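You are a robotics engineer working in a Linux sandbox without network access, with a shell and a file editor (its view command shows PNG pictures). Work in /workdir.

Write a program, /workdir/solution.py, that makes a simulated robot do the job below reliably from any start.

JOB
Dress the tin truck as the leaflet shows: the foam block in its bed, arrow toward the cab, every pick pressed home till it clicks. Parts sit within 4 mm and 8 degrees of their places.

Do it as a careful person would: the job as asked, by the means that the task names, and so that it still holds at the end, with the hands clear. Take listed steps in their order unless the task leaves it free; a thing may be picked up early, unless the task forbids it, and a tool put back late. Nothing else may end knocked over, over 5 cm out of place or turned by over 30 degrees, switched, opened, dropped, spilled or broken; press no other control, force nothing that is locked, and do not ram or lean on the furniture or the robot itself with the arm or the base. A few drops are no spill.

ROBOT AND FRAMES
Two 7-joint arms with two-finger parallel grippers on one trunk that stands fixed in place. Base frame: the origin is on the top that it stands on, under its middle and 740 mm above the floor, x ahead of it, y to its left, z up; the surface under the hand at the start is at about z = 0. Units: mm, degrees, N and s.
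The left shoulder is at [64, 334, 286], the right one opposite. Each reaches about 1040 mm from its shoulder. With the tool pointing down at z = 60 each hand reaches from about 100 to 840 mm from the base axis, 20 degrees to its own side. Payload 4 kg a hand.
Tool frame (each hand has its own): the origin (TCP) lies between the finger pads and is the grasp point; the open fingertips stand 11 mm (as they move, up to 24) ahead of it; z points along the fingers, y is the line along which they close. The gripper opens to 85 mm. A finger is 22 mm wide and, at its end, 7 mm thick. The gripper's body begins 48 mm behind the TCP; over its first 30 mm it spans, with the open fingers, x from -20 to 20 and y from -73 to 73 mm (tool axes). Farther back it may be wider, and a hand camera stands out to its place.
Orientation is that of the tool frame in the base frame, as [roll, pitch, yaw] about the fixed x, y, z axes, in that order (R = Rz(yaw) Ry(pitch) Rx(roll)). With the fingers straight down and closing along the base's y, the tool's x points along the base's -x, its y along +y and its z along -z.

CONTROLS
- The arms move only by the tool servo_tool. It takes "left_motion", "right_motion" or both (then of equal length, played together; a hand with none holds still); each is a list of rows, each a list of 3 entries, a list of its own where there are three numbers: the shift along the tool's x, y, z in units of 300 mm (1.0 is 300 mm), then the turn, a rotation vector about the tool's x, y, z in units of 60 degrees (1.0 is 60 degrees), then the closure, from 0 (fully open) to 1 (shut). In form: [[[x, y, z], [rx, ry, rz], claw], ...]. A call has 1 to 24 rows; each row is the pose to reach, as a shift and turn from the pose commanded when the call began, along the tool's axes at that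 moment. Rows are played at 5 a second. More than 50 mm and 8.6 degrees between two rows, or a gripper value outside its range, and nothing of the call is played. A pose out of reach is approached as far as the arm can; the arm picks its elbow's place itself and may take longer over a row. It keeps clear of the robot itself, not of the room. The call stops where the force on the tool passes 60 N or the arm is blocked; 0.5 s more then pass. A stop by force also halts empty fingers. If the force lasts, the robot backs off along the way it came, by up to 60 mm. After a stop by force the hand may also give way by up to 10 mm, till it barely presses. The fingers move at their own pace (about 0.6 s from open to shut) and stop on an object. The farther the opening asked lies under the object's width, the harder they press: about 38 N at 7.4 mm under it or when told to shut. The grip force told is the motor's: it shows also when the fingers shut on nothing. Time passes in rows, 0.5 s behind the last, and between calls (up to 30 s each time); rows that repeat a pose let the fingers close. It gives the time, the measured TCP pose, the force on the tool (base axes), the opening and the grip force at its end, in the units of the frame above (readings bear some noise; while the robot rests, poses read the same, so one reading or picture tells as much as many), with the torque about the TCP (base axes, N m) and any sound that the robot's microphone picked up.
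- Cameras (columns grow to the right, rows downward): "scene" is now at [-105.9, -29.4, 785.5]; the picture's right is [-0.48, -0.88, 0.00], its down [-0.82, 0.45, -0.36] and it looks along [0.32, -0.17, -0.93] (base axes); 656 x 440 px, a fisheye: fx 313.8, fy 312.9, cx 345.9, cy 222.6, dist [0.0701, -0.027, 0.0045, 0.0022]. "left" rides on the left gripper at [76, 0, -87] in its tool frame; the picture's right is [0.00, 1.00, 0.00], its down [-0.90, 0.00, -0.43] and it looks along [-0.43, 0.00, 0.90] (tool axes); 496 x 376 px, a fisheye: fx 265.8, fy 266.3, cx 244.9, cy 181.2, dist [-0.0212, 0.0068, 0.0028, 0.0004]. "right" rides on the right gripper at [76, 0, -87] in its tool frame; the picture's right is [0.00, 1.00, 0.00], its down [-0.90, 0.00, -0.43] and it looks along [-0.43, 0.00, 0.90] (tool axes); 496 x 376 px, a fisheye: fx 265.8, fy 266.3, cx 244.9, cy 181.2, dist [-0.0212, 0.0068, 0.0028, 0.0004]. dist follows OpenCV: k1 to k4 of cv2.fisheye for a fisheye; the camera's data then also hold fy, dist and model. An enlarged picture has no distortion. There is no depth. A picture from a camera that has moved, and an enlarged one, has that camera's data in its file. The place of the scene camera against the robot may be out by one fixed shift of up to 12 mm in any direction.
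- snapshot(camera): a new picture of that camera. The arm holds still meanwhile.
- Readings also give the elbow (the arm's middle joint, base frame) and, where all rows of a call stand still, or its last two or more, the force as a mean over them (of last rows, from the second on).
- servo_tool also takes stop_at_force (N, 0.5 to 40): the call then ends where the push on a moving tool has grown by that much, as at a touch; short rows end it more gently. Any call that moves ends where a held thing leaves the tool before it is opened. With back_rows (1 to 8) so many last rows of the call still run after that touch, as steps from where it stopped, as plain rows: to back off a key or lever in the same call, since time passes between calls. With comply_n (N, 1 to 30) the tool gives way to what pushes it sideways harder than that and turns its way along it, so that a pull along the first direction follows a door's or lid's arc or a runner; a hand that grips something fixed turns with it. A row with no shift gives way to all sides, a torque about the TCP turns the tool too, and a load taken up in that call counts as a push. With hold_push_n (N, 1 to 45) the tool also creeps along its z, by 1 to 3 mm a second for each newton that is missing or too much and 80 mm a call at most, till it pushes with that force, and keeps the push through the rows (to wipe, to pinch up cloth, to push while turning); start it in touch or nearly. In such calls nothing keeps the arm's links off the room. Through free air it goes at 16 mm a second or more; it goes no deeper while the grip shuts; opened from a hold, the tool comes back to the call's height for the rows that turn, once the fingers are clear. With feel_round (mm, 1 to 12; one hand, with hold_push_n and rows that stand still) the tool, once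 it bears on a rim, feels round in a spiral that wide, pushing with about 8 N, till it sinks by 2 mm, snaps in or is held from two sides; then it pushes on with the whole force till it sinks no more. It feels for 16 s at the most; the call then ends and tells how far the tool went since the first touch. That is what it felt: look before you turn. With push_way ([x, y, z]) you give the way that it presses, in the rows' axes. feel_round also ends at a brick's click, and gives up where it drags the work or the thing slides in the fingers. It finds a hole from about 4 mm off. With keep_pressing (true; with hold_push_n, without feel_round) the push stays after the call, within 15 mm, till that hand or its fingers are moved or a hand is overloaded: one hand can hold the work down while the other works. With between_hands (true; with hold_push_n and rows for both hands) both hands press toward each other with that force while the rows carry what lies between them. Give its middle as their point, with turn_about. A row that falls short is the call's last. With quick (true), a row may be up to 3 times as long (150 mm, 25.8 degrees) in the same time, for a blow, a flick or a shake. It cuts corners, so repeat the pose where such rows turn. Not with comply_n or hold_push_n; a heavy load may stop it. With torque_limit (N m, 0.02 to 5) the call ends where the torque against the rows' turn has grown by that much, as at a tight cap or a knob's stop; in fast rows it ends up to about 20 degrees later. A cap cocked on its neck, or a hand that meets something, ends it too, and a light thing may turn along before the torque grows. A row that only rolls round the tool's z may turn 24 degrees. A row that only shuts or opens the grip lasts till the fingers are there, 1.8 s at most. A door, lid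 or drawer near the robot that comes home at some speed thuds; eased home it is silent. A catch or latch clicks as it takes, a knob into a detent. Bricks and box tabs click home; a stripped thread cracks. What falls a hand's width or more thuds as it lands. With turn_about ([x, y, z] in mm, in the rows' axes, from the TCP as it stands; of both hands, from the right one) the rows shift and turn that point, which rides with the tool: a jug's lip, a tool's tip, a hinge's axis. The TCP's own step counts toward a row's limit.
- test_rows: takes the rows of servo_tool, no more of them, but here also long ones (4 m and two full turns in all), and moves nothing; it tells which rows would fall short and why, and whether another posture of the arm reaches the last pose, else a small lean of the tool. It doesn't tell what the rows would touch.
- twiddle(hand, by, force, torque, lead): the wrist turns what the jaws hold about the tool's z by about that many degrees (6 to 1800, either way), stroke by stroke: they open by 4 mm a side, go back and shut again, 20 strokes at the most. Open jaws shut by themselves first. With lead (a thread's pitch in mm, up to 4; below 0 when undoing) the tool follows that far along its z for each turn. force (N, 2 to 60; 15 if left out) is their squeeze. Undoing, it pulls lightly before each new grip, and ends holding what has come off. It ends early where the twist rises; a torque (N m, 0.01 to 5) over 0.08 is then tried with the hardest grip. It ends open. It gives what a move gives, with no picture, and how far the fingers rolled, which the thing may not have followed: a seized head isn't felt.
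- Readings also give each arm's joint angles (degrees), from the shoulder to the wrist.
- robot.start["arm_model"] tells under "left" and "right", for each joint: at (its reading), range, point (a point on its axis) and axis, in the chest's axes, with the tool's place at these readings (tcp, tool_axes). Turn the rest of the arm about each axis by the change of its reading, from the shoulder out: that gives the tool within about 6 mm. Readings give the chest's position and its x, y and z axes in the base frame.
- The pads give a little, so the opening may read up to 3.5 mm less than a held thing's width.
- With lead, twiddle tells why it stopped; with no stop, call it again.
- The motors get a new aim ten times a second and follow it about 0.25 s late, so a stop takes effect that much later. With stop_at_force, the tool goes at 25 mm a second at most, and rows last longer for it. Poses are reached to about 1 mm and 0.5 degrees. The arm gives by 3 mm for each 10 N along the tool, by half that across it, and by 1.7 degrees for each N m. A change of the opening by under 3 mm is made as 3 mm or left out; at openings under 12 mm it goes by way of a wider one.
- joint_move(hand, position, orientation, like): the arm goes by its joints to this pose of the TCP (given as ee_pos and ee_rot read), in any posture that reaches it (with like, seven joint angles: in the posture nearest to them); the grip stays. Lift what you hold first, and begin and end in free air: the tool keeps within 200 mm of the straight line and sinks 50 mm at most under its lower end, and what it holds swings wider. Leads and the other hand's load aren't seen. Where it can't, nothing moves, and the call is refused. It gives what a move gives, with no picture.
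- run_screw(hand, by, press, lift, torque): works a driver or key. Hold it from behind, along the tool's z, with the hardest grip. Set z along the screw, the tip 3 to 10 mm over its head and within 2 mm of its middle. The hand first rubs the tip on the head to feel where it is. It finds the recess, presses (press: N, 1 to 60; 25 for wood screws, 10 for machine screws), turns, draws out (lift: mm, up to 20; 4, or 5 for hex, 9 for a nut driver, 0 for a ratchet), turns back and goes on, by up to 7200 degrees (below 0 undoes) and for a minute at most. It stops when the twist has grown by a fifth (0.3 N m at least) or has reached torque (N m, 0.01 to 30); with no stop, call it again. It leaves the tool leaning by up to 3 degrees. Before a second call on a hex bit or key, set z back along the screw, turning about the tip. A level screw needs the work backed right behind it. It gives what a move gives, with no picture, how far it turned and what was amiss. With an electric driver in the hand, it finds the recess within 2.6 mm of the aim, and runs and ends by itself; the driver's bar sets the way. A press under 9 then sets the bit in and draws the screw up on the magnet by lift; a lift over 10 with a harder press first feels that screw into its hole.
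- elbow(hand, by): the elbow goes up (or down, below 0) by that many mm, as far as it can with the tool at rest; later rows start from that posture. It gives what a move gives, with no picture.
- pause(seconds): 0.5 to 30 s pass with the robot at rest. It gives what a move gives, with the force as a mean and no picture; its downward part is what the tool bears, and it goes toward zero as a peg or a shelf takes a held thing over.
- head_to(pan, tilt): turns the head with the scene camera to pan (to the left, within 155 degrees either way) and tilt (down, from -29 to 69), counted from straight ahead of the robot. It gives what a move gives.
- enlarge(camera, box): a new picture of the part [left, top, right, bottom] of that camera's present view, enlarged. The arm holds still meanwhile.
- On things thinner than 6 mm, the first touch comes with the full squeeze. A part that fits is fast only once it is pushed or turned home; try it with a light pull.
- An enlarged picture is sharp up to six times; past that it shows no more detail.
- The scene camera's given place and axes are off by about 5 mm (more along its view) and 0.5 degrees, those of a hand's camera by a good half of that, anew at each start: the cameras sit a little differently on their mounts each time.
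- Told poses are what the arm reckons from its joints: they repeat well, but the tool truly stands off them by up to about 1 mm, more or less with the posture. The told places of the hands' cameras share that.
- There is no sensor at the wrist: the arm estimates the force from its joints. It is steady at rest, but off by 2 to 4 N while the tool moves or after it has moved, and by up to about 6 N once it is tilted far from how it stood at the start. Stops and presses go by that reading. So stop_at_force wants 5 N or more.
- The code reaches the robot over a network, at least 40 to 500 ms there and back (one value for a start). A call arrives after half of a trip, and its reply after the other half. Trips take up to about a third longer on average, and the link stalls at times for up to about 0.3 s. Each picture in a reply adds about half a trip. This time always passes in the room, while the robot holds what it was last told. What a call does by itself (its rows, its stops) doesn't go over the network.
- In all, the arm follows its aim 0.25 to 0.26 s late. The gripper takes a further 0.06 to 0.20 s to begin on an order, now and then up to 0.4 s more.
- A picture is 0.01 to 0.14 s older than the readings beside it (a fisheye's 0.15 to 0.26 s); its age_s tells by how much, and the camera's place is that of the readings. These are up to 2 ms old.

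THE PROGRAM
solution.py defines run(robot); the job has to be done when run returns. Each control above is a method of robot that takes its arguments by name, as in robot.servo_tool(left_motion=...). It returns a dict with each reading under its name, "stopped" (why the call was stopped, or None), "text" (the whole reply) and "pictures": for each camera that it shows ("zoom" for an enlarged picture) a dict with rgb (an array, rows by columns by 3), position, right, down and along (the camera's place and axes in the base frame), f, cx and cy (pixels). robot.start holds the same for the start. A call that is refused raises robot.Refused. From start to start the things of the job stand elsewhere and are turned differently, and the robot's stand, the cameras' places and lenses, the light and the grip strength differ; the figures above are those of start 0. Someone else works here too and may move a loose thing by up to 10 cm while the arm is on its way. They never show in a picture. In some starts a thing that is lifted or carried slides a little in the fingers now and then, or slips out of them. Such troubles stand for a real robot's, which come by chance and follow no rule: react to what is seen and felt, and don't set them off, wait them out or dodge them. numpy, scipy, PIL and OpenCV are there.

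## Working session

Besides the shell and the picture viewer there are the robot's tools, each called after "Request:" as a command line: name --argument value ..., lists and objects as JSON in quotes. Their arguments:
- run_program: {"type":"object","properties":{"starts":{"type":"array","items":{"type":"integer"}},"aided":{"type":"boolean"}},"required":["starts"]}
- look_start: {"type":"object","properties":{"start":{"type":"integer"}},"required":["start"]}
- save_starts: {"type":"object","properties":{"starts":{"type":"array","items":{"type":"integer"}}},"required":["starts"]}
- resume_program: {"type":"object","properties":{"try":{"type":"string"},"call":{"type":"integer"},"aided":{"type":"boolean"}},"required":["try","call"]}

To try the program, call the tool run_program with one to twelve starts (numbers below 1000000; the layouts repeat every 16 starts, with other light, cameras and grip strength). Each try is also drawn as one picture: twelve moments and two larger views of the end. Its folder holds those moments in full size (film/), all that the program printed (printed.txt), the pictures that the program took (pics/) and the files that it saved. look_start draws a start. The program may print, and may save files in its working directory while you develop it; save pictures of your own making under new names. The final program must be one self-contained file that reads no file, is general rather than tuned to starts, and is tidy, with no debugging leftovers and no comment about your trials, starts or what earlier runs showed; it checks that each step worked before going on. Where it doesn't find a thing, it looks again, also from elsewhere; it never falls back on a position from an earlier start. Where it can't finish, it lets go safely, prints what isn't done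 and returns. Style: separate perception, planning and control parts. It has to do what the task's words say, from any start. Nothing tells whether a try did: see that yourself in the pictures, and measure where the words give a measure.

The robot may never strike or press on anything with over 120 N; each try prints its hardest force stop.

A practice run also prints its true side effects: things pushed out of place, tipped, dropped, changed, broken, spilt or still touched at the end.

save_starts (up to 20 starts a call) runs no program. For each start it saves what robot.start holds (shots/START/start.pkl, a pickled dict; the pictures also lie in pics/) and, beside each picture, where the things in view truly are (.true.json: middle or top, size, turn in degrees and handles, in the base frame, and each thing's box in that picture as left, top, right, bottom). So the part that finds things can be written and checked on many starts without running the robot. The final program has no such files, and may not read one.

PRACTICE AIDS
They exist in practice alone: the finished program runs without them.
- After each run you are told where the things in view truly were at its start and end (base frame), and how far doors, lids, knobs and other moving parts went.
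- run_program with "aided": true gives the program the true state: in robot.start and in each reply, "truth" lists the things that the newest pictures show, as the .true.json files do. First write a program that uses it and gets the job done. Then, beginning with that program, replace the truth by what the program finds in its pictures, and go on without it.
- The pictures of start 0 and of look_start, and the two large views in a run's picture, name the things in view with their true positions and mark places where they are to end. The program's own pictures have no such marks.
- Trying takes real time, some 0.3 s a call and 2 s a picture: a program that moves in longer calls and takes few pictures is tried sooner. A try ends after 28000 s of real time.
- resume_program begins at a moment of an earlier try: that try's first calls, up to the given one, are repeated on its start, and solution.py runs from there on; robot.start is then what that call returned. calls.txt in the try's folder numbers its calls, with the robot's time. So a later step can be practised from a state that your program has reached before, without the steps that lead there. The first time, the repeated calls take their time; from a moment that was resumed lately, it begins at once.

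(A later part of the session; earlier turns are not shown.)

```bash
cd /workdir && cat src/54_grips.py src/60_control.py src/62_moves.py
```

```text
# =============================================================================
# Planning: how to take a pick, pass it between the hands, and bring it to its hole
# =============================================================================

STAND_OFF, LIFT = 55.0, 70.0
HANDOVER_COST = 6.0
MEETING_SPOTS = np.array([(x, y, z) for x, z in ((170, 230), (200, 320), (330, 330)) for y in (-130, 0, 110)], float)


@dataclass(eq=False)
class Grip:
    """A way to hold a pick."""
    part: str             # "head" or "stem"
    tool: np.ndarray      # the tool's pose in the pick's frame
    width: float          # of what lies between the fingers
    opening: float        # of the fingers as they come
    bite: float           # how far the fingertips reach past the middle of that
    cost: float

    @property
    def release(self):
        """The opening that lets the pick go."""
        return max(self.width + 6, 14)


@dataclass(eq=False)
class Taking:
    hand: str
    grip: Grip
    departure: np.ndarray    # the shifts that bring the pick clear
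    cost: float


@dataclass(eq=False)
class Insertion:
    frame: np.ndarray        # of the pick when it is home
    short: float             # how far short of home the fingers let it go
    cost: float


def make_grip(part, height, lean, roll, width, opening, bite, cost):
    """The hand leans from the pick's axis toward its x; at a lean above zero the camera is on the tip's side."""
    tool = turn(Z, roll) @ shift(height * Z) @ turn(Y, lean) @ turn(X, 180) @ shift((bite - fingertip(width)) * Z)
    return Grip(part, tool, width, opening, bite, cost)


def spun(grip, rolls):
    return [replace(grip, tool=tool) for tool in turn(Z, rolls) @ grip.tool]


@functools.lru_cache(maxsize=None)
def planting_grips(kind):
    """Grips on the head from which the tip can be seen and guided."""
    if kind.flat:
        return [make_grip("head", kind.top - (13 if kind is SIGN else 22), lean, roll, kind.girth, 24, 9,
                          abs(lean - 10) / 25) for lean in (-30, -15, 0, 15, 30, 45) for roll in (0, 180)]
    return [make_grip("head", kind.head, lean, 0, kind.girth, kind.girth + 14, 9, abs(lean - 28) / 12)
            for lean in (18, 28, 38, 48)]


@functools.lru_cache(maxsize=None)
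def passing_grips(kind):
    """Grips, at one roll, that serve to hand a pick on."""
    grips = [make_grip("stem", height, lean, 0, 5, opening, 10,
                       abs(abs(lean) - 90) / 30 + 0.5 * (height < 0 and kind.flat) + 2 * (opening < 20))
             for height in kind.bare for lean in (-125, -110, -90, -70, -55, 55, 70, 90, 110, 125) for opening in (22, 14)]
    if not kind.flat:
        grips += [make_grip("head", kind.head, lean, 0, kind.girth, kind.girth + spare, 10, 0.5 + 2 * (spare < 10))
                  for lean in (-135, -115, -90, -65, -35, 0, 65, 90, 115, 135) for spare in (14, 8)]
    return grips


def spares_pick(kind, grip, tools):
    """Whether the hand, at these poses in a pick's frame, touches nothing of it but what it grips."""
    thick = World(balls={"pick": kind.balls[kind.balls[:, 3] > 2.5]})
    if grip.part == "head":
        return np.ones(len(tools), bool)
    return thick.room(place_balls(tools, hand_balls(grip.width)), 3, table=False) > 0


def backed(tools, distances):
    """The tool poses drawn back along their fingers, as (pose, distance)."""
    return tools[..., None, :, :] @ shift(-np.outer(distances, Z))


def departures(world, pick):
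    """Ways, as shifts, along which a pick comes clear: straight up, or first a stretch over the table."""
    heading = np.degrees(np.arctan2(pick.frame[1, 2], pick.frame[0, 2]))
    sides = turn(Z, heading + np.array([0, 180, 90, 270, 45, 135, 225, 315]))[:, :3, 0]
    stretches = [0 * Z] + [side * length + 1.5 * Z for length in (20, 45, 80, 120, 170) for side in sides]
    ways = np.array([np.vstack([np.linspace(0 * Z, stretch, 9), np.linspace(stretch, stretch + LIFT * Z, 7)[1:]])
                     for stretch in stretches])
    gaps = world.gaps(place_balls(shift(ways), pick.balls), 10, table=False)
    scrape = np.maximum(0, np.minimum(gaps[:, :1], 0) - gaps).max((1, 2))
    costs = 0.03 * np.linalg.norm(stretches, axis=1) + 0.4 * scrape
    return [(costs[k], ways[k]) for k in np.argsort(costs) if scrape[k] < scrape.min() + 7][:4]


def grips_in_reach(world, hand, pick, grip):
    """The rolls of a grip that fit a resting pick, as (cost, grip) pairs; the bite gives way to the table."""
    kind, (solid, loose) = pick.kind, world.split()
    level = np.degrees(np.arctan2(pick.frame[2, 1], pick.frame[2, 0]))
    rolls = np.zeros(1) if kind.flat and grip.part == "head" else level + np.arange(0, 360, 6)
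    tools = pick.frame @ turn(Z, rolls) @ grip.tool
    tools = tools[tools[:, 2, 2] < -0.15]
    back = np.maximum(0, 0.6 - world.headroom(place_balls(tools, hand_balls(grip.width)))) / -tools[:, 2, 2]
    back += np.maximum(0, -1 - world.headroom(place_balls(tools, hand_balls(grip.opening))) + back * tools[:, 2, 2])
    tools, bites = tools @ shift(-np.outer(back, Z)), grip.bite - back
    joints = posture(hand, backed(tools, [0, STAND_OFF]))
    good = ((bites > (2.5 if grip.width < 10 else 4.5)) & (joint_room(joints).min(1) > 3)
            & (effort(joints[:, 0], joints[:, 1]) < 1))
    good[good] = spares_pick(kind, grip, inverse(pick.frame) @ tools[good])
    tools, bites, joints = tools[good], bites[good], joints[good]
    balls = place_balls(backed(tools, [0, 10, 22, 36, STAND_OFF]), hand_balls(grip.opening))
    room, slack = (part.room(balls, 12, table=False).min(1) for part in (solid, loose))
    costs = (grip.cost + 0.5 * np.maximum(0, 9 - room) + np.maximum(0, 4 - room) + 0.6 * np.maximum(0, 6 - slack)
             + 0.8 * np.maximum(0, 6 - bites) + posture_cost(joints).max(1) + 2 * (1 + tools[:, 2, 2]) ** 2)
    return [(costs[k], replace(grip, tool=inverse(pick.frame) @ tools[k], bite=bites[k], cost=0.0))
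            for k in np.flatnonzero((room > 0.5) & (slack > -3))]


def takings(world, pick):
    """Ways of taking a resting pick that differ from each other, the cheapest first."""
    found, ways, solid = [], departures(world, pick), world.split()[0]
    for hand in HANDS:
        options = [option for grip in passing_grips(pick.kind) + planting_grips(pick.kind)
                   for option in grips_in_reach(world, hand, pick, grip)]
        taken = np.zeros((0, 4, 4))
        for cost, grip in sorted(options, key=lambda option: option[0])[:400]:
            distance, angle = apart(taken, grip.tool)
            tool = pick.frame @ grip.tool
            if (np.any((distance < 14) & (angle < 14)) or len(taken) >= 24
                    or not reachable(world, hand, backed(tool, [0, STAND_OFF]), 3.0, 8.0)[0].all()):
                continue
            for toll, way in ways:
                carried = shift(way[2::2]) @ tool
                if (solid.room(place_balls(carried, hand_balls(grip.width)), 12, table=False).min() > 0.5
                        and reachable(world, hand, carried[[3, -1]], 3.0, 8.0)[0].all()):
                    found.append(Taking(hand, grip, way[[8, -1]], cost + toll))
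                    taken = np.concatenate([taken, grip.tool[None]])
                    break
    return sorted(found, key=lambda taking: taking.cost)


def best_insertion(world, hand, kind, grip, hole, start=None):
    """The best way to bring a pick so held into the hole, or None."""
    if grip.part != "head" or grip.tool[2, 2] > -0.55:
        return None
    frames = hole @ turn(Z, np.array([0.0, 180.0]) if kind.flat else np.arange(0, 360, 7.5))
    good, joints = reachable(world, hand, shift(np.outer([-6, 90], Z)) @ (frames @ grip.tool)[:, None], 6.0)
    good = good.all(1) & (effort(joints[:, 0], joints[:, 1]) < 1)
    frames, joints, best = frames[good], joints[good], None
    for depth, toll in [(kind.foot, 0)] if kind.flat else [(21, 0), (17, 0.5), (14, 1.5), (11, 4)]:
        tools = shift((kind.foot - depth) * Z) @ frames @ grip.tool
        coming = place_balls(shift(np.outer([0, 10, 22, 36, 55, 80], Z)) @ tools[:, None], hand_balls(grip.width))
        going = place_balls(backed(tools, [0, 10, 22, 36]), hand_balls(grip.release))
        room = world.room(np.concatenate([coming, going], 1), 10).min(1)
        costs = toll + 0.7 * np.maximum(0, 6 - room) + posture_cost(joints).max(1)
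        if start is not None:
            costs += 0.2 * effort(start, joints[:, 0])
        for k in np.flatnonzero(room > 0.5):
            if best is None or costs[k] < best.cost:
                best = Insertion(frames[k], kind.foot - depth, costs[k])
    return best


def pressing_poses(kind, hole):
    """Tool poses whose fingertips rest on a round pick that is home, their costs, and the fingers' gap."""
    gap = 22 if kind in (CREAM, PINK) else 0
    leans = np.array([0.0, -8, 8])
    tools = turn(Z, ROLLS)[:, None] @ turn(Y, leans) @ turn(X, 180)
    return hole @ shift(kind.head * Z) @ tools @ shift((kind.head - kind.top - fingertip(gap)) * Z), np.abs(leans), gap


def handover_room(giver, takers):
    """The room between two hands on one pick while the second comes and the first goes, for each taker's grip."""
    tools, taker = np.array([grip.tool for grip in takers]), takers[0]
    going = place_balls(backed(giver.tool, [0, 15, 35]), hand_balls(giver.release + 4))
    giving = np.vstack([place_balls(giver.tool, hand_balls(giver.width)), *going])
    taking = np.vstack([hand_balls(taker.width),
                        *place_balls(shift(-np.outer([0, 15, 35], Z)), hand_balls(taker.opening))])
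    fingers = World(balls={"giver": giving[giving[:, 3] < 12]}).room(place_balls(tools, taking[taking[:, 3] < 12]), 12, False)
    return np.minimum(fingers, np.minimum(ball_room(place_balls(tools, taking[taking[:, 3] >= 12]), giving),
                                          ball_room(place_balls(tools, taking), giving[giving[:, 3] >= 12])))


def find_meeting(world, hand, kind, giver, taker, starts):
    """The pick's frame at which the other hand can best take it over, or None. `starts` are the arms' joints."""
    frames = shift(MEETING_SPOTS)[:, None] @ attitudes(120, 18, 360) @ shift(-kind.head * Z)
    frames = frames.reshape(-1, 4, 4)
    frames = frames[((frames @ giver.tool)[:, 2, 2] < 0.2) & ((frames @ taker.tool)[:, 2, 2] < 0.2)]
    for side, grip in ((hand, giver), (OTHER[hand], taker)):
        frames = frames[joint_room(posture(side, frames @ grip.tool)) > 10]
    costs = 0.006 * frames[:, 2, 3]
    for side, grip in ((hand, giver), (OTHER[hand], taker)):
        joints = posture(side, frames @ grip.tool)
        costs += 0.4 * effort(starts[side], joints) + posture_cost(joints) + (frames @ grip.tool @ CAMERA_MOUNT)[:, 2, 2]
    order = np.argsort(costs)[:600]
    for part in np.array_split(frames[order], 10):
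        arms, good = [], np.ones(len(part), bool)
        for side, grip in ((hand, giver), (OTHER[hand], taker)):
            tools = backed(part @ grip.tool, [0, STAND_OFF + 20])
            reach, joints = reachable(world, side, tools, 8.0, 30.0)
            hands = place_balls(tools, hand_balls(grip.opening))
            good &= reach.all(1) & (effort(joints[:, 0], joints[:, 1]) < 1) & (world.room(hands).min(1) > 35)
            arms.append((arm_balls(side, joints[:, 0])[1], hands[:, 0]))
        (links, gripper), (other_links, other_gripper) = arms
        good &= ball_room(links, np.concatenate([other_links, other_gripper], 1)) > 30
        good &= (ball_room(gripper, other_links) > 30) & (world.room(place_balls(part, kind.balls)) > 35)
        if good.any():
            return part[good.argmax()]
    return None


class Relay:
    """Finds the chain of grips that leads from a pick's first grip to its hole."""

    def __init__(self, world, kind, hole, starts):
        self.world, self.kind, self.hole, self.starts = world, kind, hole, starts
        self.last = {}
        for hand in HANDS:
            ways = [(grip, best_insertion(world, hand, kind, grip, hole)) for grip in planting_grips(kind)]
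            self.last[hand] = [replace(grip, cost=grip.cost + way.cost) for grip, way in ways if way]

    def takers(self, giver, grips, rolls):
        """Those of the grips, at their best rolls, that can take over from `giver`; the cheapest first."""
        found = []
        for grip in grips:
            turned = spun(grip, rolls)
            room = handover_room(giver, turned)
            spread = angle_between(giver.tool[:3, 2], np.array([other.tool[:3, 2] for other in turned]))
            costs = grip.cost + HANDOVER_COST + 0.4 * np.maximum(0, 12 - room) + 0.03 * np.abs(spread - 105)
            found += [replace(turned[k], cost=costs[k]) for k in np.argsort(costs + 99 * (room < 3))[:2] if room[k] >= 3]
        return sorted(found, key=lambda grip: grip.cost)

    def chains(self, hand, grip, handovers):
        """Lists of the grips that may follow `grip` with that many handovers, with their costs."""
        if handovers == 0:
            way = best_insertion(self.world, hand, self.kind, grip, self.hole) if sees_tip(self.kind, grip) else None
            return [(way.cost, [])] if way else []
        if handovers == 1:
            rolls = np.zeros(1) if self.kind.flat else ROLLS
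            return [(taker.cost, [taker]) for taker in self.takers(grip, self.last[OTHER[hand]], rolls)[:4]]
        middles = [middle for middle in passing_grips(self.kind) if middle.cost < 0.6
                   and spares_pick(self.kind, middle, middle.tool[None])[0]]
        return [(middle.cost + cost, [middle, *rest]) for middle in self.takers(grip, middles, ROLLS[::2])[:4]
                for cost, rest in self.chains(OTHER[hand], middle, 1)[:2]]

    def can_meet(self, hand, grips):
        for giver, taker in zip(grips, grips[1:]):
            if find_meeting(self.world, hand, self.kind, giver, taker, self.starts) is None:
                return False
            hand = OTHER[hand]
        return True

    def best(self, options):
        """The best of some takings, and the grips that follow it."""
        best = (np.inf, None, None)
        for handovers in range(3):
            hopeful = [option for option in options if option.cost + handovers * HANDOVER_COST < best[0]]
            hopeful = [option for hand in HANDS for part in ("head", "stem") for option in
                       [one for one in hopeful if (one.hand, one.grip.part) == (hand, part)][:(24, 8, 3)[handovers]]]
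            chains = [(option.cost + cost, option, rest) for option in hopeful
                      for cost, rest in self.chains(option.hand, option.grip, handovers)]
            for cost, option, rest in sorted(chains, key=lambda item: item[0])[:12]:
                if cost < best[0] and self.can_meet(option.hand, [option.grip, *rest]):
                    best = (cost, option, rest)
        if best[1] is None:
            raise Setback(f"no way to bring the {self.kind.name} to its hole")
        return best


def sees_tip(kind, grip):
    """Whether a grip leaves the stem in the view of the hand's own camera."""
    eye = (grip.tool @ CAMERA_MOUNT)[:3, 3]
    return kind.flat or angle_between(eye - kind.head * Z, Z) > 50
# =============================================================================
# Control: the arms, the grippers and the cameras
# =============================================================================

class Arms:
    """Moves the robot and keeps its latest readings."""

    ROW_MM, ROW_DEGREES, ROWS_PER_CALL = 46.0, 8.0, 20

    def __init__(self, robot):
        self.robot, self.reading, self.sounds = robot, dict(robot.start), []
        self.claw = {hand: 0.0 for hand in HANDS}
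        self.load = {hand: np.zeros((0, 4)) for hand in HANDS}    # what each hand carries, as balls
        self.cameras = {hand: Camera(hand) for hand in HANDS}
        self.lenses = {hand: Picture(robot.start["pictures"][hand], self.cameras[hand], None) for hand in HANDS}
        self.mounts = {hand: inverse(self.tool(hand)) @ self.lenses[hand].told for hand in HANDS}

    def call(self, control, **arguments):
        try:
            reply = getattr(self.robot, control)(**arguments)
        except self.robot.Refused as refusal:
            raise NoWay(f"{control} was refused: {refusal}") from refusal
        self.reading.update(reply)
        if reply.get("heard"):
            self.sounds.append(str(reply["heard"]))
        return reply

    def has_heard(self, sound):
        return any(sound in heard for heard in self.sounds)

    def tool(self, hand):
        rotation = Rotation.from_euler("xyz", self.reading[hand + "_ee_rot"], degrees=True)
        return pose(rotation.as_matrix(), self.reading[hand + "_ee_pos"])

    def joints(self, hand):
        return np.array(self.reading[hand + "_joint angles"], float)

    def gap(self, hand):
        return float(self.reading[hand + "_finger_gap"])

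    def force(self, hand):
        return np.array(self.reading[hand + "_wrist_force"], float)

    def balls(self, hand):
        """The gripper and its load, in the tool frame."""
        return np.vstack([hand_balls(round(self.gap(hand))), self.load[hand]])

    def body(self, hand, loaded=True):
        """The arm and its gripper, in the base frame."""
        gripper = self.balls(hand) if loaded else hand_balls(round(self.gap(hand)))
        return np.vstack([arm_balls(hand, self.joints(hand))[1], place_balls(self.tool(hand), gripper)])

    def eye(self, hand):
        return (self.tool(hand) @ self.mounts[hand])[:3, 3]

    def play(self, hand, tools, **options):
        """One row for each tool pose. Tells whether the call was stopped."""
        steps = inverse(self.tool(hand)) @ np.asarray(tools)
        turns = Rotation.from_matrix(steps[:, :3, :3]).as_rotvec(degrees=True)
        rows = [[(step[:3, 3] / 300).tolist(), (vector / 60).tolist(), self.claw[hand]]
                for step, vector in zip(steps, turns)]
        return bool(self.call("servo_tool", **{hand + "_motion": rows}, **options)["stopped"])

    def follow(self, hand, way, row_mm=ROW_MM, **options):
        """Follow closely spaced tool poses. Tells whether the move was stopped."""
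        distance, angle = apart(way[:-1], way[1:])
        progress = np.append(0, np.cumsum(np.maximum(distance / row_mm, angle / self.ROW_DEGREES)))
        marks = np.linspace(0, progress[-1], int(progress[-1] * 1.08) + 2)[1:]
        rows = way[np.minimum(np.searchsorted(progress, marks), len(way) - 1)]
        rows[-1] = way[-1]
        for part in np.array_split(rows, -(-len(rows) // self.ROWS_PER_CALL)):
            if self.play(hand, part, **options):
                return True
            distance, angle = apart(self.tool(hand), part[-1])
            if distance > 12 or angle > 4:
                return True
        return False

    def slide(self, hand, *goals, row_mm=30.0, **options):
        """Go in straight lines through the poses. Tells whether the move was stopped."""
        corners = [self.tool(hand), *goals]
        way = np.vstack([between(a, b, np.linspace(0, 1, 400)) for a, b in zip(corners, corners[1:])])
        return self.follow(hand, way, row_mm, **options)

    def swing(self, hand, joints, tool=None, splits=3):
        """Move the joints evenly to a posture; in shorter legs if the robot refuses the whole."""
        goal = forward(hand, joints)[0] if tool is None else tool
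        angles = Rotation.from_matrix(goal[:3, :3]).as_euler("xyz", degrees=True)
        try:
            reply = self.call("joint_move", hand=hand, position=goal[:3, 3].tolist(), orientation=angles.tolist(),
                              like=joints.tolist())
        except NoWay:
            if not splits:
                raise
            self.swing(hand, (self.joints(hand) + joints) / 2, None, splits - 1)
            return self.swing(hand, joints, tool, splits - 1)
        if reply["stopped"] or np.abs(self.joints(hand) - joints).max() > 25:
            raise NoWay(f"the {hand} arm did not get to its goal")

    def travel(self, world, hand, goal):
        """Go to a tool pose by a free way."""
        *corners, last = plan_route(world, hand, self.joints(hand), posture(hand, goal), self.balls(hand))
        for corner in corners:
            self.swing(hand, corner)
        self.swing(hand, last, goal)

    def set_gap(self, hand, gap):
        """Drive the fingers to a gap; tells the gap at which they stop."""
        claw = float(np.clip(1 - gap / FULL_GAP, 0, 1))
        if claw != self.claw[hand]:
            self.claw[hand] = claw
            self.play(hand, [self.tool(hand)] * 2)
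        return self.gap(hand)

    def picture(self, hand, box=None):
        """A picture from a hand's camera, or an enlarged part of it."""
        if box is None:
            data = self.call("snapshot", camera=hand)["pictures"][hand]
        else:
            data = self.call("enlarge", camera=hand, box=[int(round(edge)) for edge in box])["pictures"]["zoom"]
        return Picture(data, self.cameras[hand], np.vstack([self.body(side, loaded=False) for side in HANDS]))

    def close_up(self, hand, points, margin):
        """An enlarged picture of some points and a margin round them."""
        lens = self.lenses[hand]
        corners = np.reshape(points, (-1, 1, 3)) + margin * np.vstack([np.eye(3), -np.eye(3)])
        pixels = np.clip(lens.project(corners.reshape(-1, 3), self.tool(hand) @ self.mounts[hand]), 0, lens.size)
        half = np.clip(np.ptp(pixels, axis=0).max(), 60, lens.size.min()) / 2
        middle = np.clip((pixels.min(0) + pixels.max(0)) / 2, half, lens.size - half)
        return self.picture(hand, [*(middle - half), *(middle + half)])
class Pilot:
    """Moves the two arms through the scene, out of each other's way."""

    def __init__(self, arms, scene):
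        self.arms, self.scene = arms, scene
        self.used = []    # poses that were tried for the present step; another try should differ

    def world(self, hand):
        """What a hand must keep clear of, the other arm included."""
        return self.scene.world().plus(other=self.arms.body(OTHER[hand]))

    def choose(self, hand, tools, costs, world=None, **options):
        world = self.scene.world() if world is None else world
        for side, tool in self.used:
            distance, angle = apart(tools, tool)
            costs = costs + 3 * (side == hand) * (distance < 70) * (angle < 30)
        return best_pose(world, hand, self.arms.joints(hand), tools, costs, self.arms.balls(hand), **options)

    def park(self, hand):
        joints = self.arms.joints(hand)
        if np.abs(joints - PARKING[hand])[:6].max() > 3:
            parked = np.append(PARKING[hand][:6], np.clip(joints[6], -160, 160))
            self.arms.travel(self.world(hand), hand, forward(hand, parked)[0])

    def sweep(self, hand, tools):
        """The arm, the gripper and its load at some tool poses, as balls."""
        links = arm_balls(hand, posture(hand, tools))[1]
        return np.concatenate([links, place_balls(tools, self.arms.balls(hand))], 1).reshape(-1, 4)

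    def crowds(self, hand, tools):
        return ball_room(self.sweep(hand, tools), self.arms.body(OTHER[hand])) < 40

    def go(self, hand, goal, later=()):
        """Bring a hand to a pose; the other arm is parked if it is in the way there or at the `later` poses."""
        self.used.append((hand, goal))
        if not self.crowds(hand, np.array([goal, *later])):
            with contextlib.suppress(NoWay):
                return self.arms.travel(self.world(hand), hand, goal)
        try:
            self.park(OTHER[hand])
        except NoWay:
            self.park(hand)
            self.park(OTHER[hand])
        self.arms.travel(self.world(hand), hand, goal)

    def face(self, spot, eyes, costs, hands=HANDS):
        """Bring the camera that can do it best to one of the eyes, looking at `spot`; tells its hand."""
        tools, costs = looking_poses(spot, eyes), np.reshape(costs, (len(eyes), -1))
        for _ in range(3):
            choices = {hand: self.choose(hand, tools, costs, spot=spot) for hand in hands}
            choices = [(cost + 7 * self.crowds(hand, goal[None]), hand, goal)
                       for hand, (goal, cost) in choices.items() if goal is not None]
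            if not choices:
                break
            _, hand, goal = min(choices, key=lambda choice: choice[0])
            try:
                self.go(hand, goal)
            except NoWay:
                costs = np.where(apart(tools, goal)[1] < 45, np.inf, costs)
                continue
            if ball_room(sight_balls(self.arms.eye(hand), spot), self.arms.body(OTHER[hand])) < 0:
                self.park(OTHER[hand])
            return hand
        raise NoWay("no place to look from")
```

```bash
cd /workdir && cat src/70_looking.py src/72_foam.py src/74_planting.py src/80_job.py
```

```text
# =============================================================================
# The job: looking
# =============================================================================

ROUGH, FINE = 2.5, 0.7    # how far a camera may be off before and after its calibration


class Lookout:
    """Takes the pictures that keep the scene up to date."""

    def __init__(self, arms, scene, pilot):
        self.arms, self.scene, self.pilot = arms, scene, pilot

    def overview(self, spot, hands=HANDS, leans=(0, 10, 20, 30)):
        """A whole and an enlarged picture from high above a spot."""
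        eyes = eyes_round(spot, leans, [SURVEY_HEIGHT])
        hand = self.pilot.face(spot, eyes, 0.2 * angle_between(eyes - spot, Z), hands)
        return [self.arms.picture(hand), self.arms.picture(hand, SURVEY_BOX)]

    def survey(self):
        """Find the large things, looking again from elsewhere while some are missing; gives the pictures."""
        pictures = []
        for offset in (0 * Z, np.array([-70.0, 90, 0])):
            for hand, x, y in SURVEY:
                with contextlib.suppress(Setback):
                    pictures += self.overview(np.array([x, y, 0]) + offset, [hand])
            for camera in self.arms.cameras.values():
                own = [picture for picture in pictures if picture.camera is camera and picture.lens is None]
                camera.grey = table_grey(own) if own else camera.grey
            missing = self.scene.read_survey(pictures)
            if not missing:
                break
        if "truck" in missing or "foam" in missing:
            raise Setback("not found: " + ", ".join(missing))
        return pictures

    def foam_picture(self, hand, margin=22.0):
        return self.arms.close_up(hand, place(self.scene.frames["foam"], HOLES), margin)

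    def look_at_foam(self, hands=HANDS):
        """Locate the foam by its rings from above; gives the hand, the picture and the rings."""
        earlier = []
        for _ in range(3):
            spot = place(self.scene.frames["foam"], 95 * Z)
            eyes = eyes_round(spot, (0, 12, 24), (240, 320))
            hand = self.pilot.face(spot, eyes, 0.15 * angle_between(eyes - spot, Z) + 6 * sameness(spot, eyes, earlier, 20), hands)
            picture = self.foam_picture(hand, 35)
            found = locate_foam(picture, self.scene.frames["foam"], self.scene.free_holes())
            if found:
                self.scene.move_foam(found[0])
                return hand, picture, found[1]
            earlier.append(picture.eye)
            rough = find_foam(self.overview(spot * (1, 1, 0), [hand]))
            if rough is not None and not self.scene.home:
                self.scene.frames["foam"] = shift(self.scene.frames["foam"][2, 3] * Z) @ rough
        raise Setback("the foam's holes are not in sight")

    def calibrate(self, hands):
        """Calibrate the camera of one of the hands on the foam; tells which."""
        hand, *first = self.look_at_foam(hands)
        sightings, turns = [tuple(first)], [self.arms.tool(hand)]
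        while len(sightings) < 4 and len(turns) < 7:
            foam = self.scene.frames["foam"]
            spot = place(foam, 95 * Z)
            eyes = eyes_round(spot, (15, 30, 42), (220, 300))
            turned = np.min([apart(looking_poses(spot, eyes), tool)[1] for tool in turns], 0)
            costs = (12 * hidden_share(self.scene.world(), eyes, place(foam, HOLES + Z))
                     + 6 * sameness(spot, eyes, [picture.eye for picture, _ in sightings], 50))
            self.pilot.face(spot, eyes, costs[:, None] + 0.1 * np.maximum(0, 75 - turned), [hand])
            turns.append(self.arms.tool(hand))
            picture = self.foam_picture(hand)
            rings = find_rings(picture, foam, 10)
            if len(rings) >= 6 and fit_foam(picture, rings, foam)[1] < 0.3:
                sightings.append((picture, rings))
        foam, miss = calibrate(sightings, self.scene.frames["foam"])
        if miss > 1.5:
            self.arms.cameras[hand].mount = np.eye(4)
            raise Setback("the views of the foam disagree")
        self.scene.move_foam(foam)
        return hand

    def look_at_bed(self, hand):
        """Measure the truck's frame by the rim of its bed."""
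        for _ in range(3):
            truck, pictures = self.scene.frames["truck"], []
            spot = place(truck, BED_FLOOR * (1, 1, 0) + BED_RIM["height"] * Z)
            for side in (-1, 1):
                eyes = eyes_round(spot, (0, 10, 20), (230,))
                wanted = place(truck, (-15, 70 * side, 220)) + spot - truck[:3, 3]
                self.pilot.face(spot, eyes, 0.05 * np.linalg.norm(eyes - wanted, axis=1), [hand])
                pictures.append(self.arms.close_up(hand, spot + 80 * directions_round([90], 90), 45))
            truck, match = fit_truck(pictures, truck)
            if match > 0.06:
                self.scene.frames["truck"] = truck
                return
            truck = find_truck(sum((self.overview(spot * (1, 1, 0) + y * Y) for y in (0, 200)), []), self.scene.table)
            self.scene.frames["truck"] = self.scene.frames["truck"] if truck is None else truck
        raise Setback("the truck's bed is not in sight")

    def hideouts(self):
        """Spots at which picks escape the view from above, each with the way from which to look and its lean."""
        frames, spots = self.scene.frames, []
        for name, height, places in (("square rack", 90, [(0, 0, 0, 1), (0, 0, 1, -1)]),
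                                     ("truck", 20, [(-217, 0, -1, 0), (217, 0, 1, 0)]),
                                     ("long rack", 80, [(-110, 0, -1, 1), (110, 0, 1, 1)]),
                                     ("truck", 20, [(x, 90 * side, 0, side) for side in (-1, 1) for x in (-110, 110)])):
            spots += [(place(frames[name], (x, y, height)), frames[name][:3, :3] @ unit((dx, dy, 0)))
                      for x, y, dx, dy in places if name in frames]
        return spots

    def look_aslant(self, spot, side):
        eyes = eyes_round(spot, (35, 45, 55), (330, 420), 15)
        wanted = spot + 330 * unit(side + Z)
        costs = 0.08 * angle_between(eyes - spot, wanted - spot) + 8 * hidden_share(self.scene.fixtures(), eyes, spot[None])
        return self.arms.close_up(self.pilot.face(spot, eyes, costs), spot, 150)

    def search(self, kinds, pictures=(), near=None):
        """Look for picks until the kinds are all found: near a spot, from above, and then from the sides."""
        pictures, doubtful = list(pictures), []
        above = [np.array([x, y, 0.0]) for _, x, y in SURVEY] if not pictures else []
        if near is not None:
            above = [near * (1, 1, 0), *sorted(above, key=lambda spot: np.linalg.norm(spot - near))]
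        looks = [(None, None)] * bool(pictures) + [(spot, None) for spot in above] + self.hideouts()
        for spot, side in looks:
            wanted, showing = [kind for kind in self.scene.missing() if kind in kinds], pictures
            if not wanted:
                return
            if spot is not None:
                try:
                    fresh = self.overview(spot) if side is None else [self.look_aslant(spot, side)]
                except NoWay:
                    continue
                showing, pictures = fresh + clearest(pictures, spot, 3), pictures + fresh
            found = self.scene.find(wanted, showing, ROUGH)
            self.scene.loose += [pick for pick in found if pick.score > SURE]
            doubtful += [pick for pick in found if pick.score <= SURE]
        for pick in distinct(doubtful, self.scene.loose):
            if pick.kind in self.scene.missing():
                self.scene.loose.append(pick)

    def examine(self, pick):
        """Measure a loose pick from several sides; gives it anew, with the pictures."""
        kind, pictures, hands, best = pick.kind, [], HANDS, pick
        for count in range(1, 6):
            eyes = eyes_round(best.middle, (0, 20, 35, 50, 62), (230, 350))
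            costs = pick_view_costs(self.scene.world(pick), best, eyes, [picture.eye for picture in pictures])
            hands = [self.pilot.face(best.middle, eyes, costs, hands)]
            pictures.append(self.arms.close_up(hands[0], place(best.frame, [kind.tip, kind.top * Z]), 50))
            if count == 1:
                continue
            fits = [resting_pick(kind, best.frame, pictures, self.scene.fixtures(), FINE)]
            if fits[0].score < CLEAR:
                fits += self.scene.find([kind], pictures, FINE, pick)
            fit = max(fits, key=lambda fit: fit.score)
            best = fit if fit.score > LIKELY else best
            if fit.score > (CLEAR if count < 3 else SURE) and fit.spread < 2.5 or fit.score < UNSEEN:
                break
        self.scene.loose.remove(pick)
        if fit.score < LIKELY + 0.04:
            raise Lost(f"the {kind.name} is not where it was seen", pick.middle)
        fit.frame = shift(max(0, (fit.balls[:, 3] - fit.balls[:, 2]).max()) * Z) @ fit.frame
        self.scene.loose.append(fit)
        return fit, pictures

    def pick_picture(self, hand, pick, margin=28.0):
        return self.arms.close_up(hand, place(pick.frame, [pick.kind.tip, pick.kind.top * Z]), margin)

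    def follow_foam(self, hand):
        """Correct the foam's frame by the rings that a hand's camera sees from where it is."""
        foam, picture = self.scene.frames["foam"], self.foam_picture(hand, 15)
        for reach in (5, 13):
            rings = find_rings(picture, foam, reach, self.scene.free_holes())
            if rings:
                foam, miss = fit_foam(picture, rings, foam, (4, 4, 0.3, 0.1, 0.1, 0.6))
                if miss < 0.5:
                    self.scene.move_foam(foam)
                    return True
        return False
# =============================================================================
# The job: the foam block
# =============================================================================

RIDGE_GRIPS = np.array([shift(112 * Z) @ turn(Z, roll) @ turn(Y, lean) @ turn(X, 180)
                        for roll in (0, 180) for lean in (0, -12, 12)])
RIDGE_WIDTH, RIDGE_OPENING, RIDGE_SQUEEZE = 38, 62, 22
FOAM_BALLS = np.vstack([grid(np.linspace(-66, 66, 7), np.linspace(-38.5, 38.5, 4), [15, 42, 70], [15]),
                        grid(np.linspace(-24, 66, 5), [0], [95], [18])])


class Loader:
    """Puts the foam into the truck's bed."""

    def __init__(self, arms, scene, pilot, lookout):
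        self.arms, self.scene, self.pilot, self.lookout = arms, scene, pilot, lookout

    def bed(self):
        return self.scene.frames["truck"] @ shift(BED_FLOOR)

    def in_bed(self):
        distance, angle = apart(self.scene.frames["foam"], self.bed())
        return distance < 4 and angle < 4

    def choose_grip(self, hand):
        world, start = self.scene.world().without("foam"), self.arms.joints(hand)
        ends = np.array([self.scene.frames["foam"], self.bed()])
        tools = shift(np.outer([0, 60, 130], Z)) @ (ends @ RIDGE_GRIPS[:, None])[:, :, None]
        good, joints = reachable(world, hand, tools)
        room = world.room(place_balls(tools, hand_balls(RIDGE_OPENING))).min((1, 2))
        costs = (effort(start, joints[:, 0, 2]) + effort(joints[:, 0, 2], joints[:, 1, 2]) + np.maximum(0, 15 - room)
                 + 0.3 * angle_between(RIDGE_GRIPS[:, :3, 2], -Z) + posture_cost(joints).max((1, 2))
                 + np.where(good.all((1, 2)) & (room > 1), 0, np.inf))
        if not np.isfinite(costs.min()):
            raise NoWay("no way to carry the foam")
        return RIDGE_GRIPS[costs.argmin()]

    def foam_in_view(self, hand, foam, reach):
        """The foam's frame as the hand's camera sees it from near by, or None."""
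        width = min(1.0, self.arms.gap(hand) / RIDGE_WIDTH)
        picture = self.arms.close_up(hand, place(squashed(foam, width), HOLES), 20)
        rings = find_rings(picture, squashed(foam, width), reach)
        if len(rings) < 4:
            return None
        foam, miss = fit_foam(picture, rings, foam, (20, 20, 5, 2, 10, 5), width)
        return foam if miss < 0.8 else None

    def take(self, hand):
        """Lift the foam by its ridge; gives the tool's pose in the foam's frame."""
        arms, grip = self.arms, self.choose_grip(hand)
        arms.set_gap(hand, RIDGE_OPENING)
        self.pilot.go(hand, self.scene.frames["foam"] @ grip @ shift(-70 * Z))
        foam = self.foam_in_view(hand, self.scene.frames["foam"], 10)
        if foam is None:
            raise Setback("the foam is not where it was seen")
        if arms.slide(hand, foam @ grip @ shift(-40 * Z)) or arms.slide(hand, foam @ grip, stop_at_force=12):
            arms.slide(hand, foam @ grip @ shift(-70 * Z))
            raise Setback("the hand met something over the foam")
        grip = inverse(foam) @ arms.tool(hand)
        if not RIDGE_SQUEEZE + 1 < arms.set_gap(hand, RIDGE_SQUEEZE) < RIDGE_WIDTH + 3:
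            self.let_go(hand)
            raise Setback("the fingers missed the foam's ridge")
        del self.scene.frames["foam"]
        arms.load[hand] = place_balls(inverse(grip), FOAM_BALLS)
        arms.slide(hand, shift(50 * Z) @ arms.tool(hand), row_mm=12)
        return grip

    def let_go(self, hand):
        self.arms.set_gap(hand, RIDGE_OPENING)
        self.arms.load[hand] = np.zeros((0, 4))
        self.arms.slide(hand, shift(70 * Z) @ self.arms.tool(hand))

    def measure_grip(self, hand, grip):
        tool = self.arms.tool(hand)
        foam = self.foam_in_view(hand, tool @ inverse(grip), 12) if self.arms.gap(hand) > RIDGE_SQUEEZE + 1 else None
        if foam is None:
            raise Setback("the foam has slipped")
        return inverse(foam) @ tool

    def lower(self, hand, grip):
        """Lower the foam into the bed, feeling for the rim."""
        arms, bed = self.arms, self.bed()
        self.pilot.go(hand, bed @ shift((-25, 0, 105)) @ grip)
        for aside in (0 * X, -2 * X, 2 * X, -3 * Y, 3 * Y):
            grip = self.measure_grip(hand, grip)
            arms.slide(hand, bed @ shift(aside - 4 * X + 100 * Z) @ grip, bed @ shift(aside + 88 * Z) @ grip, row_mm=10)
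            if not arms.slide(hand, bed @ shift(aside + 66 * Z) @ grip, row_mm=2, stop_at_force=7):
                arms.slide(hand, bed @ shift(8 * Z) @ grip, row_mm=5, stop_at_force=12)
                arms.slide(hand, bed @ shift(-3 * Z) @ grip, row_mm=2, stop_at_force=7)
                if (arms.tool(hand) @ inverse(grip))[2, 3] < bed[2, 3] + 12:
                    return
            arms.slide(hand, bed @ shift(aside + 100 * Z) @ grip, row_mm=10)
        raise Setback("the foam does not go into the bed")

    def load(self, hand):
        """One go at it. If that fails, the foam is set down where it was taken."""
        origin = self.scene.frames["foam"]
        grip = self.take(hand)
        try:
            self.lower(hand, grip)
        except Setback:
            if self.arms.gap(hand) > RIDGE_SQUEEZE + 1:
< truncated lines 281-297 >
...ms, scene, pilot, lookout):
        self.arms, self.scene, self.pilot, self.lookout = arms, scene, pilot, lookout
        self.hand = self.kind = self.grip = None    # of the pick that is being carried
        self.failed = []                            # tool poses at which taking a pick went wrong

    def held(self):
        return Pick(self.kind, self.arms.tool(self.hand) @ inverse(self.grip.tool))

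    def hold(self, hand, kind, grip):
        self.hand, self.kind, self.grip = hand, kind, grip
        self.arms.load[hand] = place_balls(inverse(grip.tool), kind.balls)

    def drop_hold(self):
        self.arms.load[self.hand] = np.zeros((0, 4))
        self.hand = self.kind = self.grip = None

    def has(self, hand, grip):
        """Whether the fingers' gap fits the grip."""
        return grip.width - 4.5 < self.arms.gap(hand) < grip.width + 5

    def pinch(self, hand, grip):
        self.arms.set_gap(hand, grip.width - 8)
        return self.has(hand, grip)

    def relay(self, kind, index, spared=None):
        starts = {hand: self.arms.joints(hand) for hand in HANDS}
        return Relay(self.scene.world(spared), kind, self.scene.hole(index), starts)

    def take(self, pick, index):
        """Take up a loose pick in a grip that leads to its hole."""
        arms, kind = self.arms, pick.kind
        pick, pictures = self.lookout.examine(pick)
        options = [option for hand in HANDS for option in takings(self.scene.world(pick), hand, pick)]
        for option in options:
            tool = pick.frame @ option.grip.tool
            option.cost += 5 * sum(np.dot(apart(tool, bad), (1, 0.6)) < 15 for bad in self.failed)
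        _, taking, _ = self.relay(kind, index, pick).best(sorted(options, key=lambda option: option.cost))
        hand, grip, tool = taking.hand, taking.grip, pick.frame @ taking.grip.tool
        self.failed.append(tool)
        arms.set_gap(hand, grip.opening)
        self.pilot.go(hand, tool @ shift(-STAND_OFF * Z), [tool, shift(taking.departure[-1]) @ tool])
        tool = self.aim_again(hand, pick, grip, pictures)
        stopped = arms.slide(hand, tool @ shift(-40 * Z), tool @ shift(-25 * Z), row_mm=15)
        stopped = stopped or arms.slide(hand, tool, row_mm=4, stop_at_force=8)
        if stopped and apart(arms.tool(hand), tool)[0] > 4 or not self.pinch(hand, grip):
            arms.set_gap(hand, grip.opening)
            arms.slide(hand, tool @ shift(-STAND_OFF * Z))
            raise Setback(f"the fingers missed the {kind.name}")
        self.scene.loose.remove(pick)
        self.hold(hand, kind, replace(grip, tool=inverse(pick.frame) @ arms.tool(hand)))
        arms.slide(hand, *(shift(taking.departure) @ arms.tool(hand)), row_mm=5, stop_at_force=15)

    def aim_again(self, hand, pick, grip, pictures):
        """From just before a pick, check that it is still there and correct the aim."""
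        picture, screens = self.lookout.pick_picture(hand, pick), self.scene.fixtures()
        fit = fit_pick(pick.kind, pick.frame, [*pictures, picture], screens, [1.5] * len(pictures) + [0.3],
                       reaches=(4, 2, 1.5, 1))
        view = (picture, fit.frame, in_view(pick.kind, fit.frame, picture, screens))
        if pick_score(pick.kind, [view]) < UNSEEN - 0.04 or np.linalg.norm(fit.head - pick.head) > 8:
            self.scene.loose.remove(pick)
            raise Lost(f"the {pick.kind.name} has been moved", pick.middle)
        between_fingers = place(grip.tool, (fingertip(grip.width) - grip.bite) * Z)
        correction = place(fit.frame, between_fingers) - place(pick.frame, between_fingers)
        tool = pick.frame @ grip.tool
        balls = place_balls(tool, hand_balls(grip.width))
        correction[2] = max(correction[2], 0.6 - (balls[:, 2] - balls[:, 3]).min()) if grip.bite > 8 else 0
        pick.frame = fit.frame
        return shift(correction) @ tool

    def measure(self):
        """Measure the pick in the hand with both hands' cameras, from where they are."""
        hand, kind, guess = self.hand, self.kind, self.held()
        if not self.has(hand, self.grip):
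            raise Lost(f"the {kind.name} has slipped out of the fingers", guess.middle)
        pictures = [self.lookout.pick_picture(side, guess) for side in (hand, OTHER[hand])]
        handle = self.arms.tool(hand) @ shift((fingertip(self.grip.width) - self.grip.bite) * Z)

        def fitted(frame):
            return fit_pick(kind, frame, pictures, self.scene.fixtures(), (0.2, 1.0), handle, (8, 2, 8, 15, 20, 15))

        fit = fitted(guess.frame)
        if fit.score < CLEAR:
            swings = handle @ turn(Y, np.arange(-60, 61, 4.0))[:, None] @ shift(grid([-8, 0, 8], [0], [-8, 0, 8]))
            frames = (swings @ inverse(handle) @ guess.frame).reshape(-1, 4, 4)
            fit = max(fit, fitted(frames[rough_scores(kind, frames, pictures).argmax()]), key=lambda fit: fit.score)
        if fit.score < LIKELY:
            if kind.flat and self.grip.part == "head":
                raise Lost(f"the {kind.name} is not to be seen in the hand", guess.middle)
            raise Setback(f"the {kind.name} is hard to make out in the hand")
        self.hold(hand, kind, replace(self.grip, tool=inverse(fit.frame) @ self.arms.tool(hand)))
        return fit

    def hand_over(self, taker):
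        """Pass the pick to the other hand, which takes it with the grip `taker`."""
        arms, hand, other = self.arms, self.hand, OTHER[self.hand]
        starts = {side: arms.joints(side) for side in HANDS}
        frame = find_meeting(self.scene.world(), hand, self.kind, self.grip, taker, starts)
        if frame is None:
            raise NoWay("no place to pass the pick on")
        arms.set_gap(other, taker.opening)
        self.pilot.go(hand, frame @ self.grip.tool)
        arms.travel(self.pilot.world(other), other, frame @ taker.tool @ shift(-(STAND_OFF + 10) * Z))
        fit = self.measure()
        tool = fit.frame @ taker.tool
        if handover_room(self.grip, [taker])[0] < 1 or not reachable(self.scene.world(), other, tool[None], 2.0)[0][0]:
            raise Setback("the pick sits in the hand otherwise than planned")
        stopped = arms.slide(other, tool @ shift(-45 * Z), tool @ shift(-25 * Z), row_mm=15)
        stopped = stopped or arms.slide(other, tool, row_mm=5, stop_at_force=8)
        if stopped or not self.pinch(other, taker):
            arms.set_gap(other, taker.opening)
            arms.slide(other, tool @ shift(-STAND_OFF * Z))
            raise Setback("the second hand missed the pick")
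        kind, opening = self.kind, self.grip.release + 4
        self.drop_hold()
        self.hold(other, kind, replace(taker, tool=inverse(fit.frame) @ arms.tool(other)))
        arms.set_gap(hand, opening)
        arms.slide(hand, arms.tool(hand) @ shift(-(STAND_OFF + 10) * Z), row_mm=15)

    def insertion(self, index):
        way = best_insertion(self.scene.world(), self.hand, self.kind, self.grip, self.scene.hole(index),
                             self.arms.joints(self.hand))
        if way is None:
            raise NoWay("the grip does not suit the hole")
        return way

    def show(self, index):
        """Hold the pick near its hole as it will go in, and measure both."""
        arms, hand, other, scene = self.arms, self.hand, OTHER[self.hand], self.scene
        frame = self.insertion(index).frame
        goal, _ = self.pilot.choose(hand, *showing_poses(scene.world(), scene.table, self.kind, self.grip, frame), margin=12)
        if goal is None:
            raise NoWay("no room over the hole")
        self.pilot.go(hand, goal, [frame @ self.grip.tool])
        pick = self.held()
        needed = self.pilot.sweep(hand, between(goal, frame @ self.grip.tool, (0, 0.5, 1)))
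        eyes = eyes_round(pick.middle, (40, 55, 68, 80), (220, 330), 20)
        stems = place(pick.frame, np.outer([-self.kind.foot, -self.kind.foot / 2, 0], Z))
        costs = (pick_view_costs(scene.world().plus(holder=arms.body(hand, loaded=False)), pick, eyes, [arms.eye(hand)])
                 + backdrop_costs(scene.world(), scene.table, self.kind, eyes, stems))
        view, _ = self.pilot.choose(other, looking_poses(pick.middle, eyes), costs[:, None],
                                    scene.world().plus(holder=needed), margin=40, spot=pick.middle)
        if view is None:
            raise NoWay("no place from which to see the pick in the hand")
        arms.travel(self.pilot.world(other), other, view)
        self.lookout.follow_foam(hand)
        self.measure()

    def insert(self, index):
        """Feel the stem into its hole; gives the insertion."""
        arms, hand, kind, way = self.arms, self.hand, self.kind, self.insertion(index)

        def tool(depth, aside=(0, 0)):
            return way.frame @ shift((*aside, kind.foot - depth)) @ self.grip.tool

        self.pilot.go(hand, tool(-50), [tool(kind.foot)])
        arms.slide(hand, tool(-12), row_mm=12)
        for aside in FEELING_OFFSETS:
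            arms.slide(hand, tool(-4, aside), row_mm=4)
            if not arms.slide(hand, tool(9, aside), row_mm=0.8, stop_at_force=5):
                arms.slide(hand, tool(min(kind.foot - way.short, kind.foot - 7), aside), row_mm=2, stop_at_force=8)
                return way
            if not self.has(hand, self.grip):
                break
            arms.slide(hand, tool(-7, aside), row_mm=6)
        arms.slide(hand, tool(-50), row_mm=15)
        raise Setback(f"the {kind.name} missed its hole")

    def let_go(self):
        hand, release = self.hand, self.grip.release
        self.drop_hold()
        self.arms.set_gap(hand, release)
        self.arms.slide(hand, self.arms.tool(hand) @ shift(-45 * Z), row_mm=12)

    def push_home(self, hand, home):
        """Push down to the tool pose `home` and beyond it, harder each time, until the pick clicks."""
        arms, rest = self.arms, self.arms.force(hand)
        for beyond in (2.5, 4.5, 6.5, 9, 12):
            stopped = arms.slide(hand, shift(-beyond * Z) @ home, row_mm=2, stop_at_force=25)
            if arms.has_heard("snap") or stopped or (arms.force(hand) - rest)[2] > 24:
                break
        return arms.has_heard("snap")

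    def press(self, kind, index, short):
        """Press on the head of a round pick that stands in its hole."""
        tools, costs, gap = pressing_poses(kind, self.scene.hole(index))
        world, choices = self.scene.world(), []
        for hand in HANDS:
            goal, cost = best_pose(world, hand, self.arms.joints(hand), tools, costs, hand_balls(gap), 3)
            choices.append((cost, hand, goal))
        _, hand, home = min(choices, key=lambda choice: choice[0])
        if home is None:
            raise NoWay(f"no room to press the {kind.name}")
        self.pilot.go(hand, shift(50 * Z) @ home, [home])
        self.arms.set_gap(hand, gap)
        self.arms.slide(hand, shift((max(short, 8) + 4) * Z) @ home, row_mm=12)
        clicked = self.push_home(hand, home)
        self.arms.slide(hand, shift(50 * Z) @ home)
        return clicked

    def plant(self, index):
        """One go at a hole, from whatever state the last one left."""
        kind = LEAFLET[index][0]
        if self.hand is None:
            self.take(self.choose_pick(kind), index)
        for _ in range(4):
            _, _, following = self.relay(kind, index).best([Taking(self.hand, self.grip, None, 0.0)])
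            if not following:
                break
            self.hand_over(following[0])
        self.show(index)
        self.arms.sounds.clear()
        way = self.insert(index)
        standing = Pick(kind, shift(max(way.short, 5) * Z) @ way.frame)
        clicked = kind.flat and self.push_home(self.hand, way.frame @ self.grip.tool)
        self.let_go()
        self.scene.loose.append(standing)
        if not (clicked or not kind.flat and self.press_standing(standing, index, way.short)):
            raise Setback(f"the {kind.name} did not click")
        self.scene.loose.remove(standing)
        self.scene.home[index] = kind

    def press_standing(self, standing, index, short):
        self.scene.loose.remove(standing)
        try:
            return self.press(standing.kind, index, short)
        finally:
            self.scene.loose.append(standing)

    def choose_pick(self, kind):
        if not any(pick.kind is kind for pick in self.scene.loose):
            self.lookout.search([kind])
        picks = [pick for pick in self.scene.loose if pick.kind is kind]
        if not picks:
            raise Setback(f"no {kind.name} is to be found")
        return max(picks, key=lambda pick: pick.score)
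# =============================================================================
# The job
# =============================================================================

def attempt(step, tries):
    """Do a step, again after each setback; tells whether it worked in the end."""
    for _ in range(tries):
        try:
            step()
            return True
        except Setback as setback:
            print("setback:", setback)
    return False


class Job:
    def __init__(self, robot):
        self.arms, self.scene = Arms(robot), Scene()
        self.pilot = Pilot(self.arms, self.scene)
        self.lookout = Lookout(self.arms, self.scene, self.pilot)
        self.loader = Loader(self.arms, self.scene, self.pilot, self.lookout)
        self.planter = Planter(self.arms, self.scene, self.pilot, self.lookout)
        self.carrier = None

    def look_round(self):
        pictures = self.lookout.survey()
        self.carrier = self.lookout.calibrate(HANDS)
        foam = self.scene.frames["foam"]
        self.scene.read_survey(pictures)
        self.scene.frames["foam"] = foam
        self.lookout.search(self.scene.missing(), pictures)

    def load_foam(self):
        self.lookout.look_at_bed(self.carrier)
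        self.lookout.look_at_foam([self.carrier])
        if not self.loader.in_bed():
            self.loader.load(self.carrier)
            self.lookout.look_at_foam([self.carrier])
        if not self.loader.in_bed():
            raise Setback("the foam does not sit right in the bed")
        self.scene.loaded = True

    def plant(self, index):
        try:
            self.planter.plant(index)
        except Lost as loss:
            print("setback:", loss)
            if self.planter.hand is not None:
                self.planter.let_go()
            self.lookout.search([LEAFLET[index][0]], near=loss.spot)
            raise Setback("looked for it anew") from loss

    def do(self):
        if attempt(self.look_round, 2) and attempt(self.load_foam, 4):
            attempt(lambda: self.lookout.calibrate([OTHER[self.carrier]]), 2)
            for index in range(len(LEAFLET)):
                attempt(functools.partial(self.plant, index), 6)
        for hand in HANDS:
            attempt(functools.partial(self.pilot.park, hand), 2)


def run(robot):
    Job(robot).do()
```

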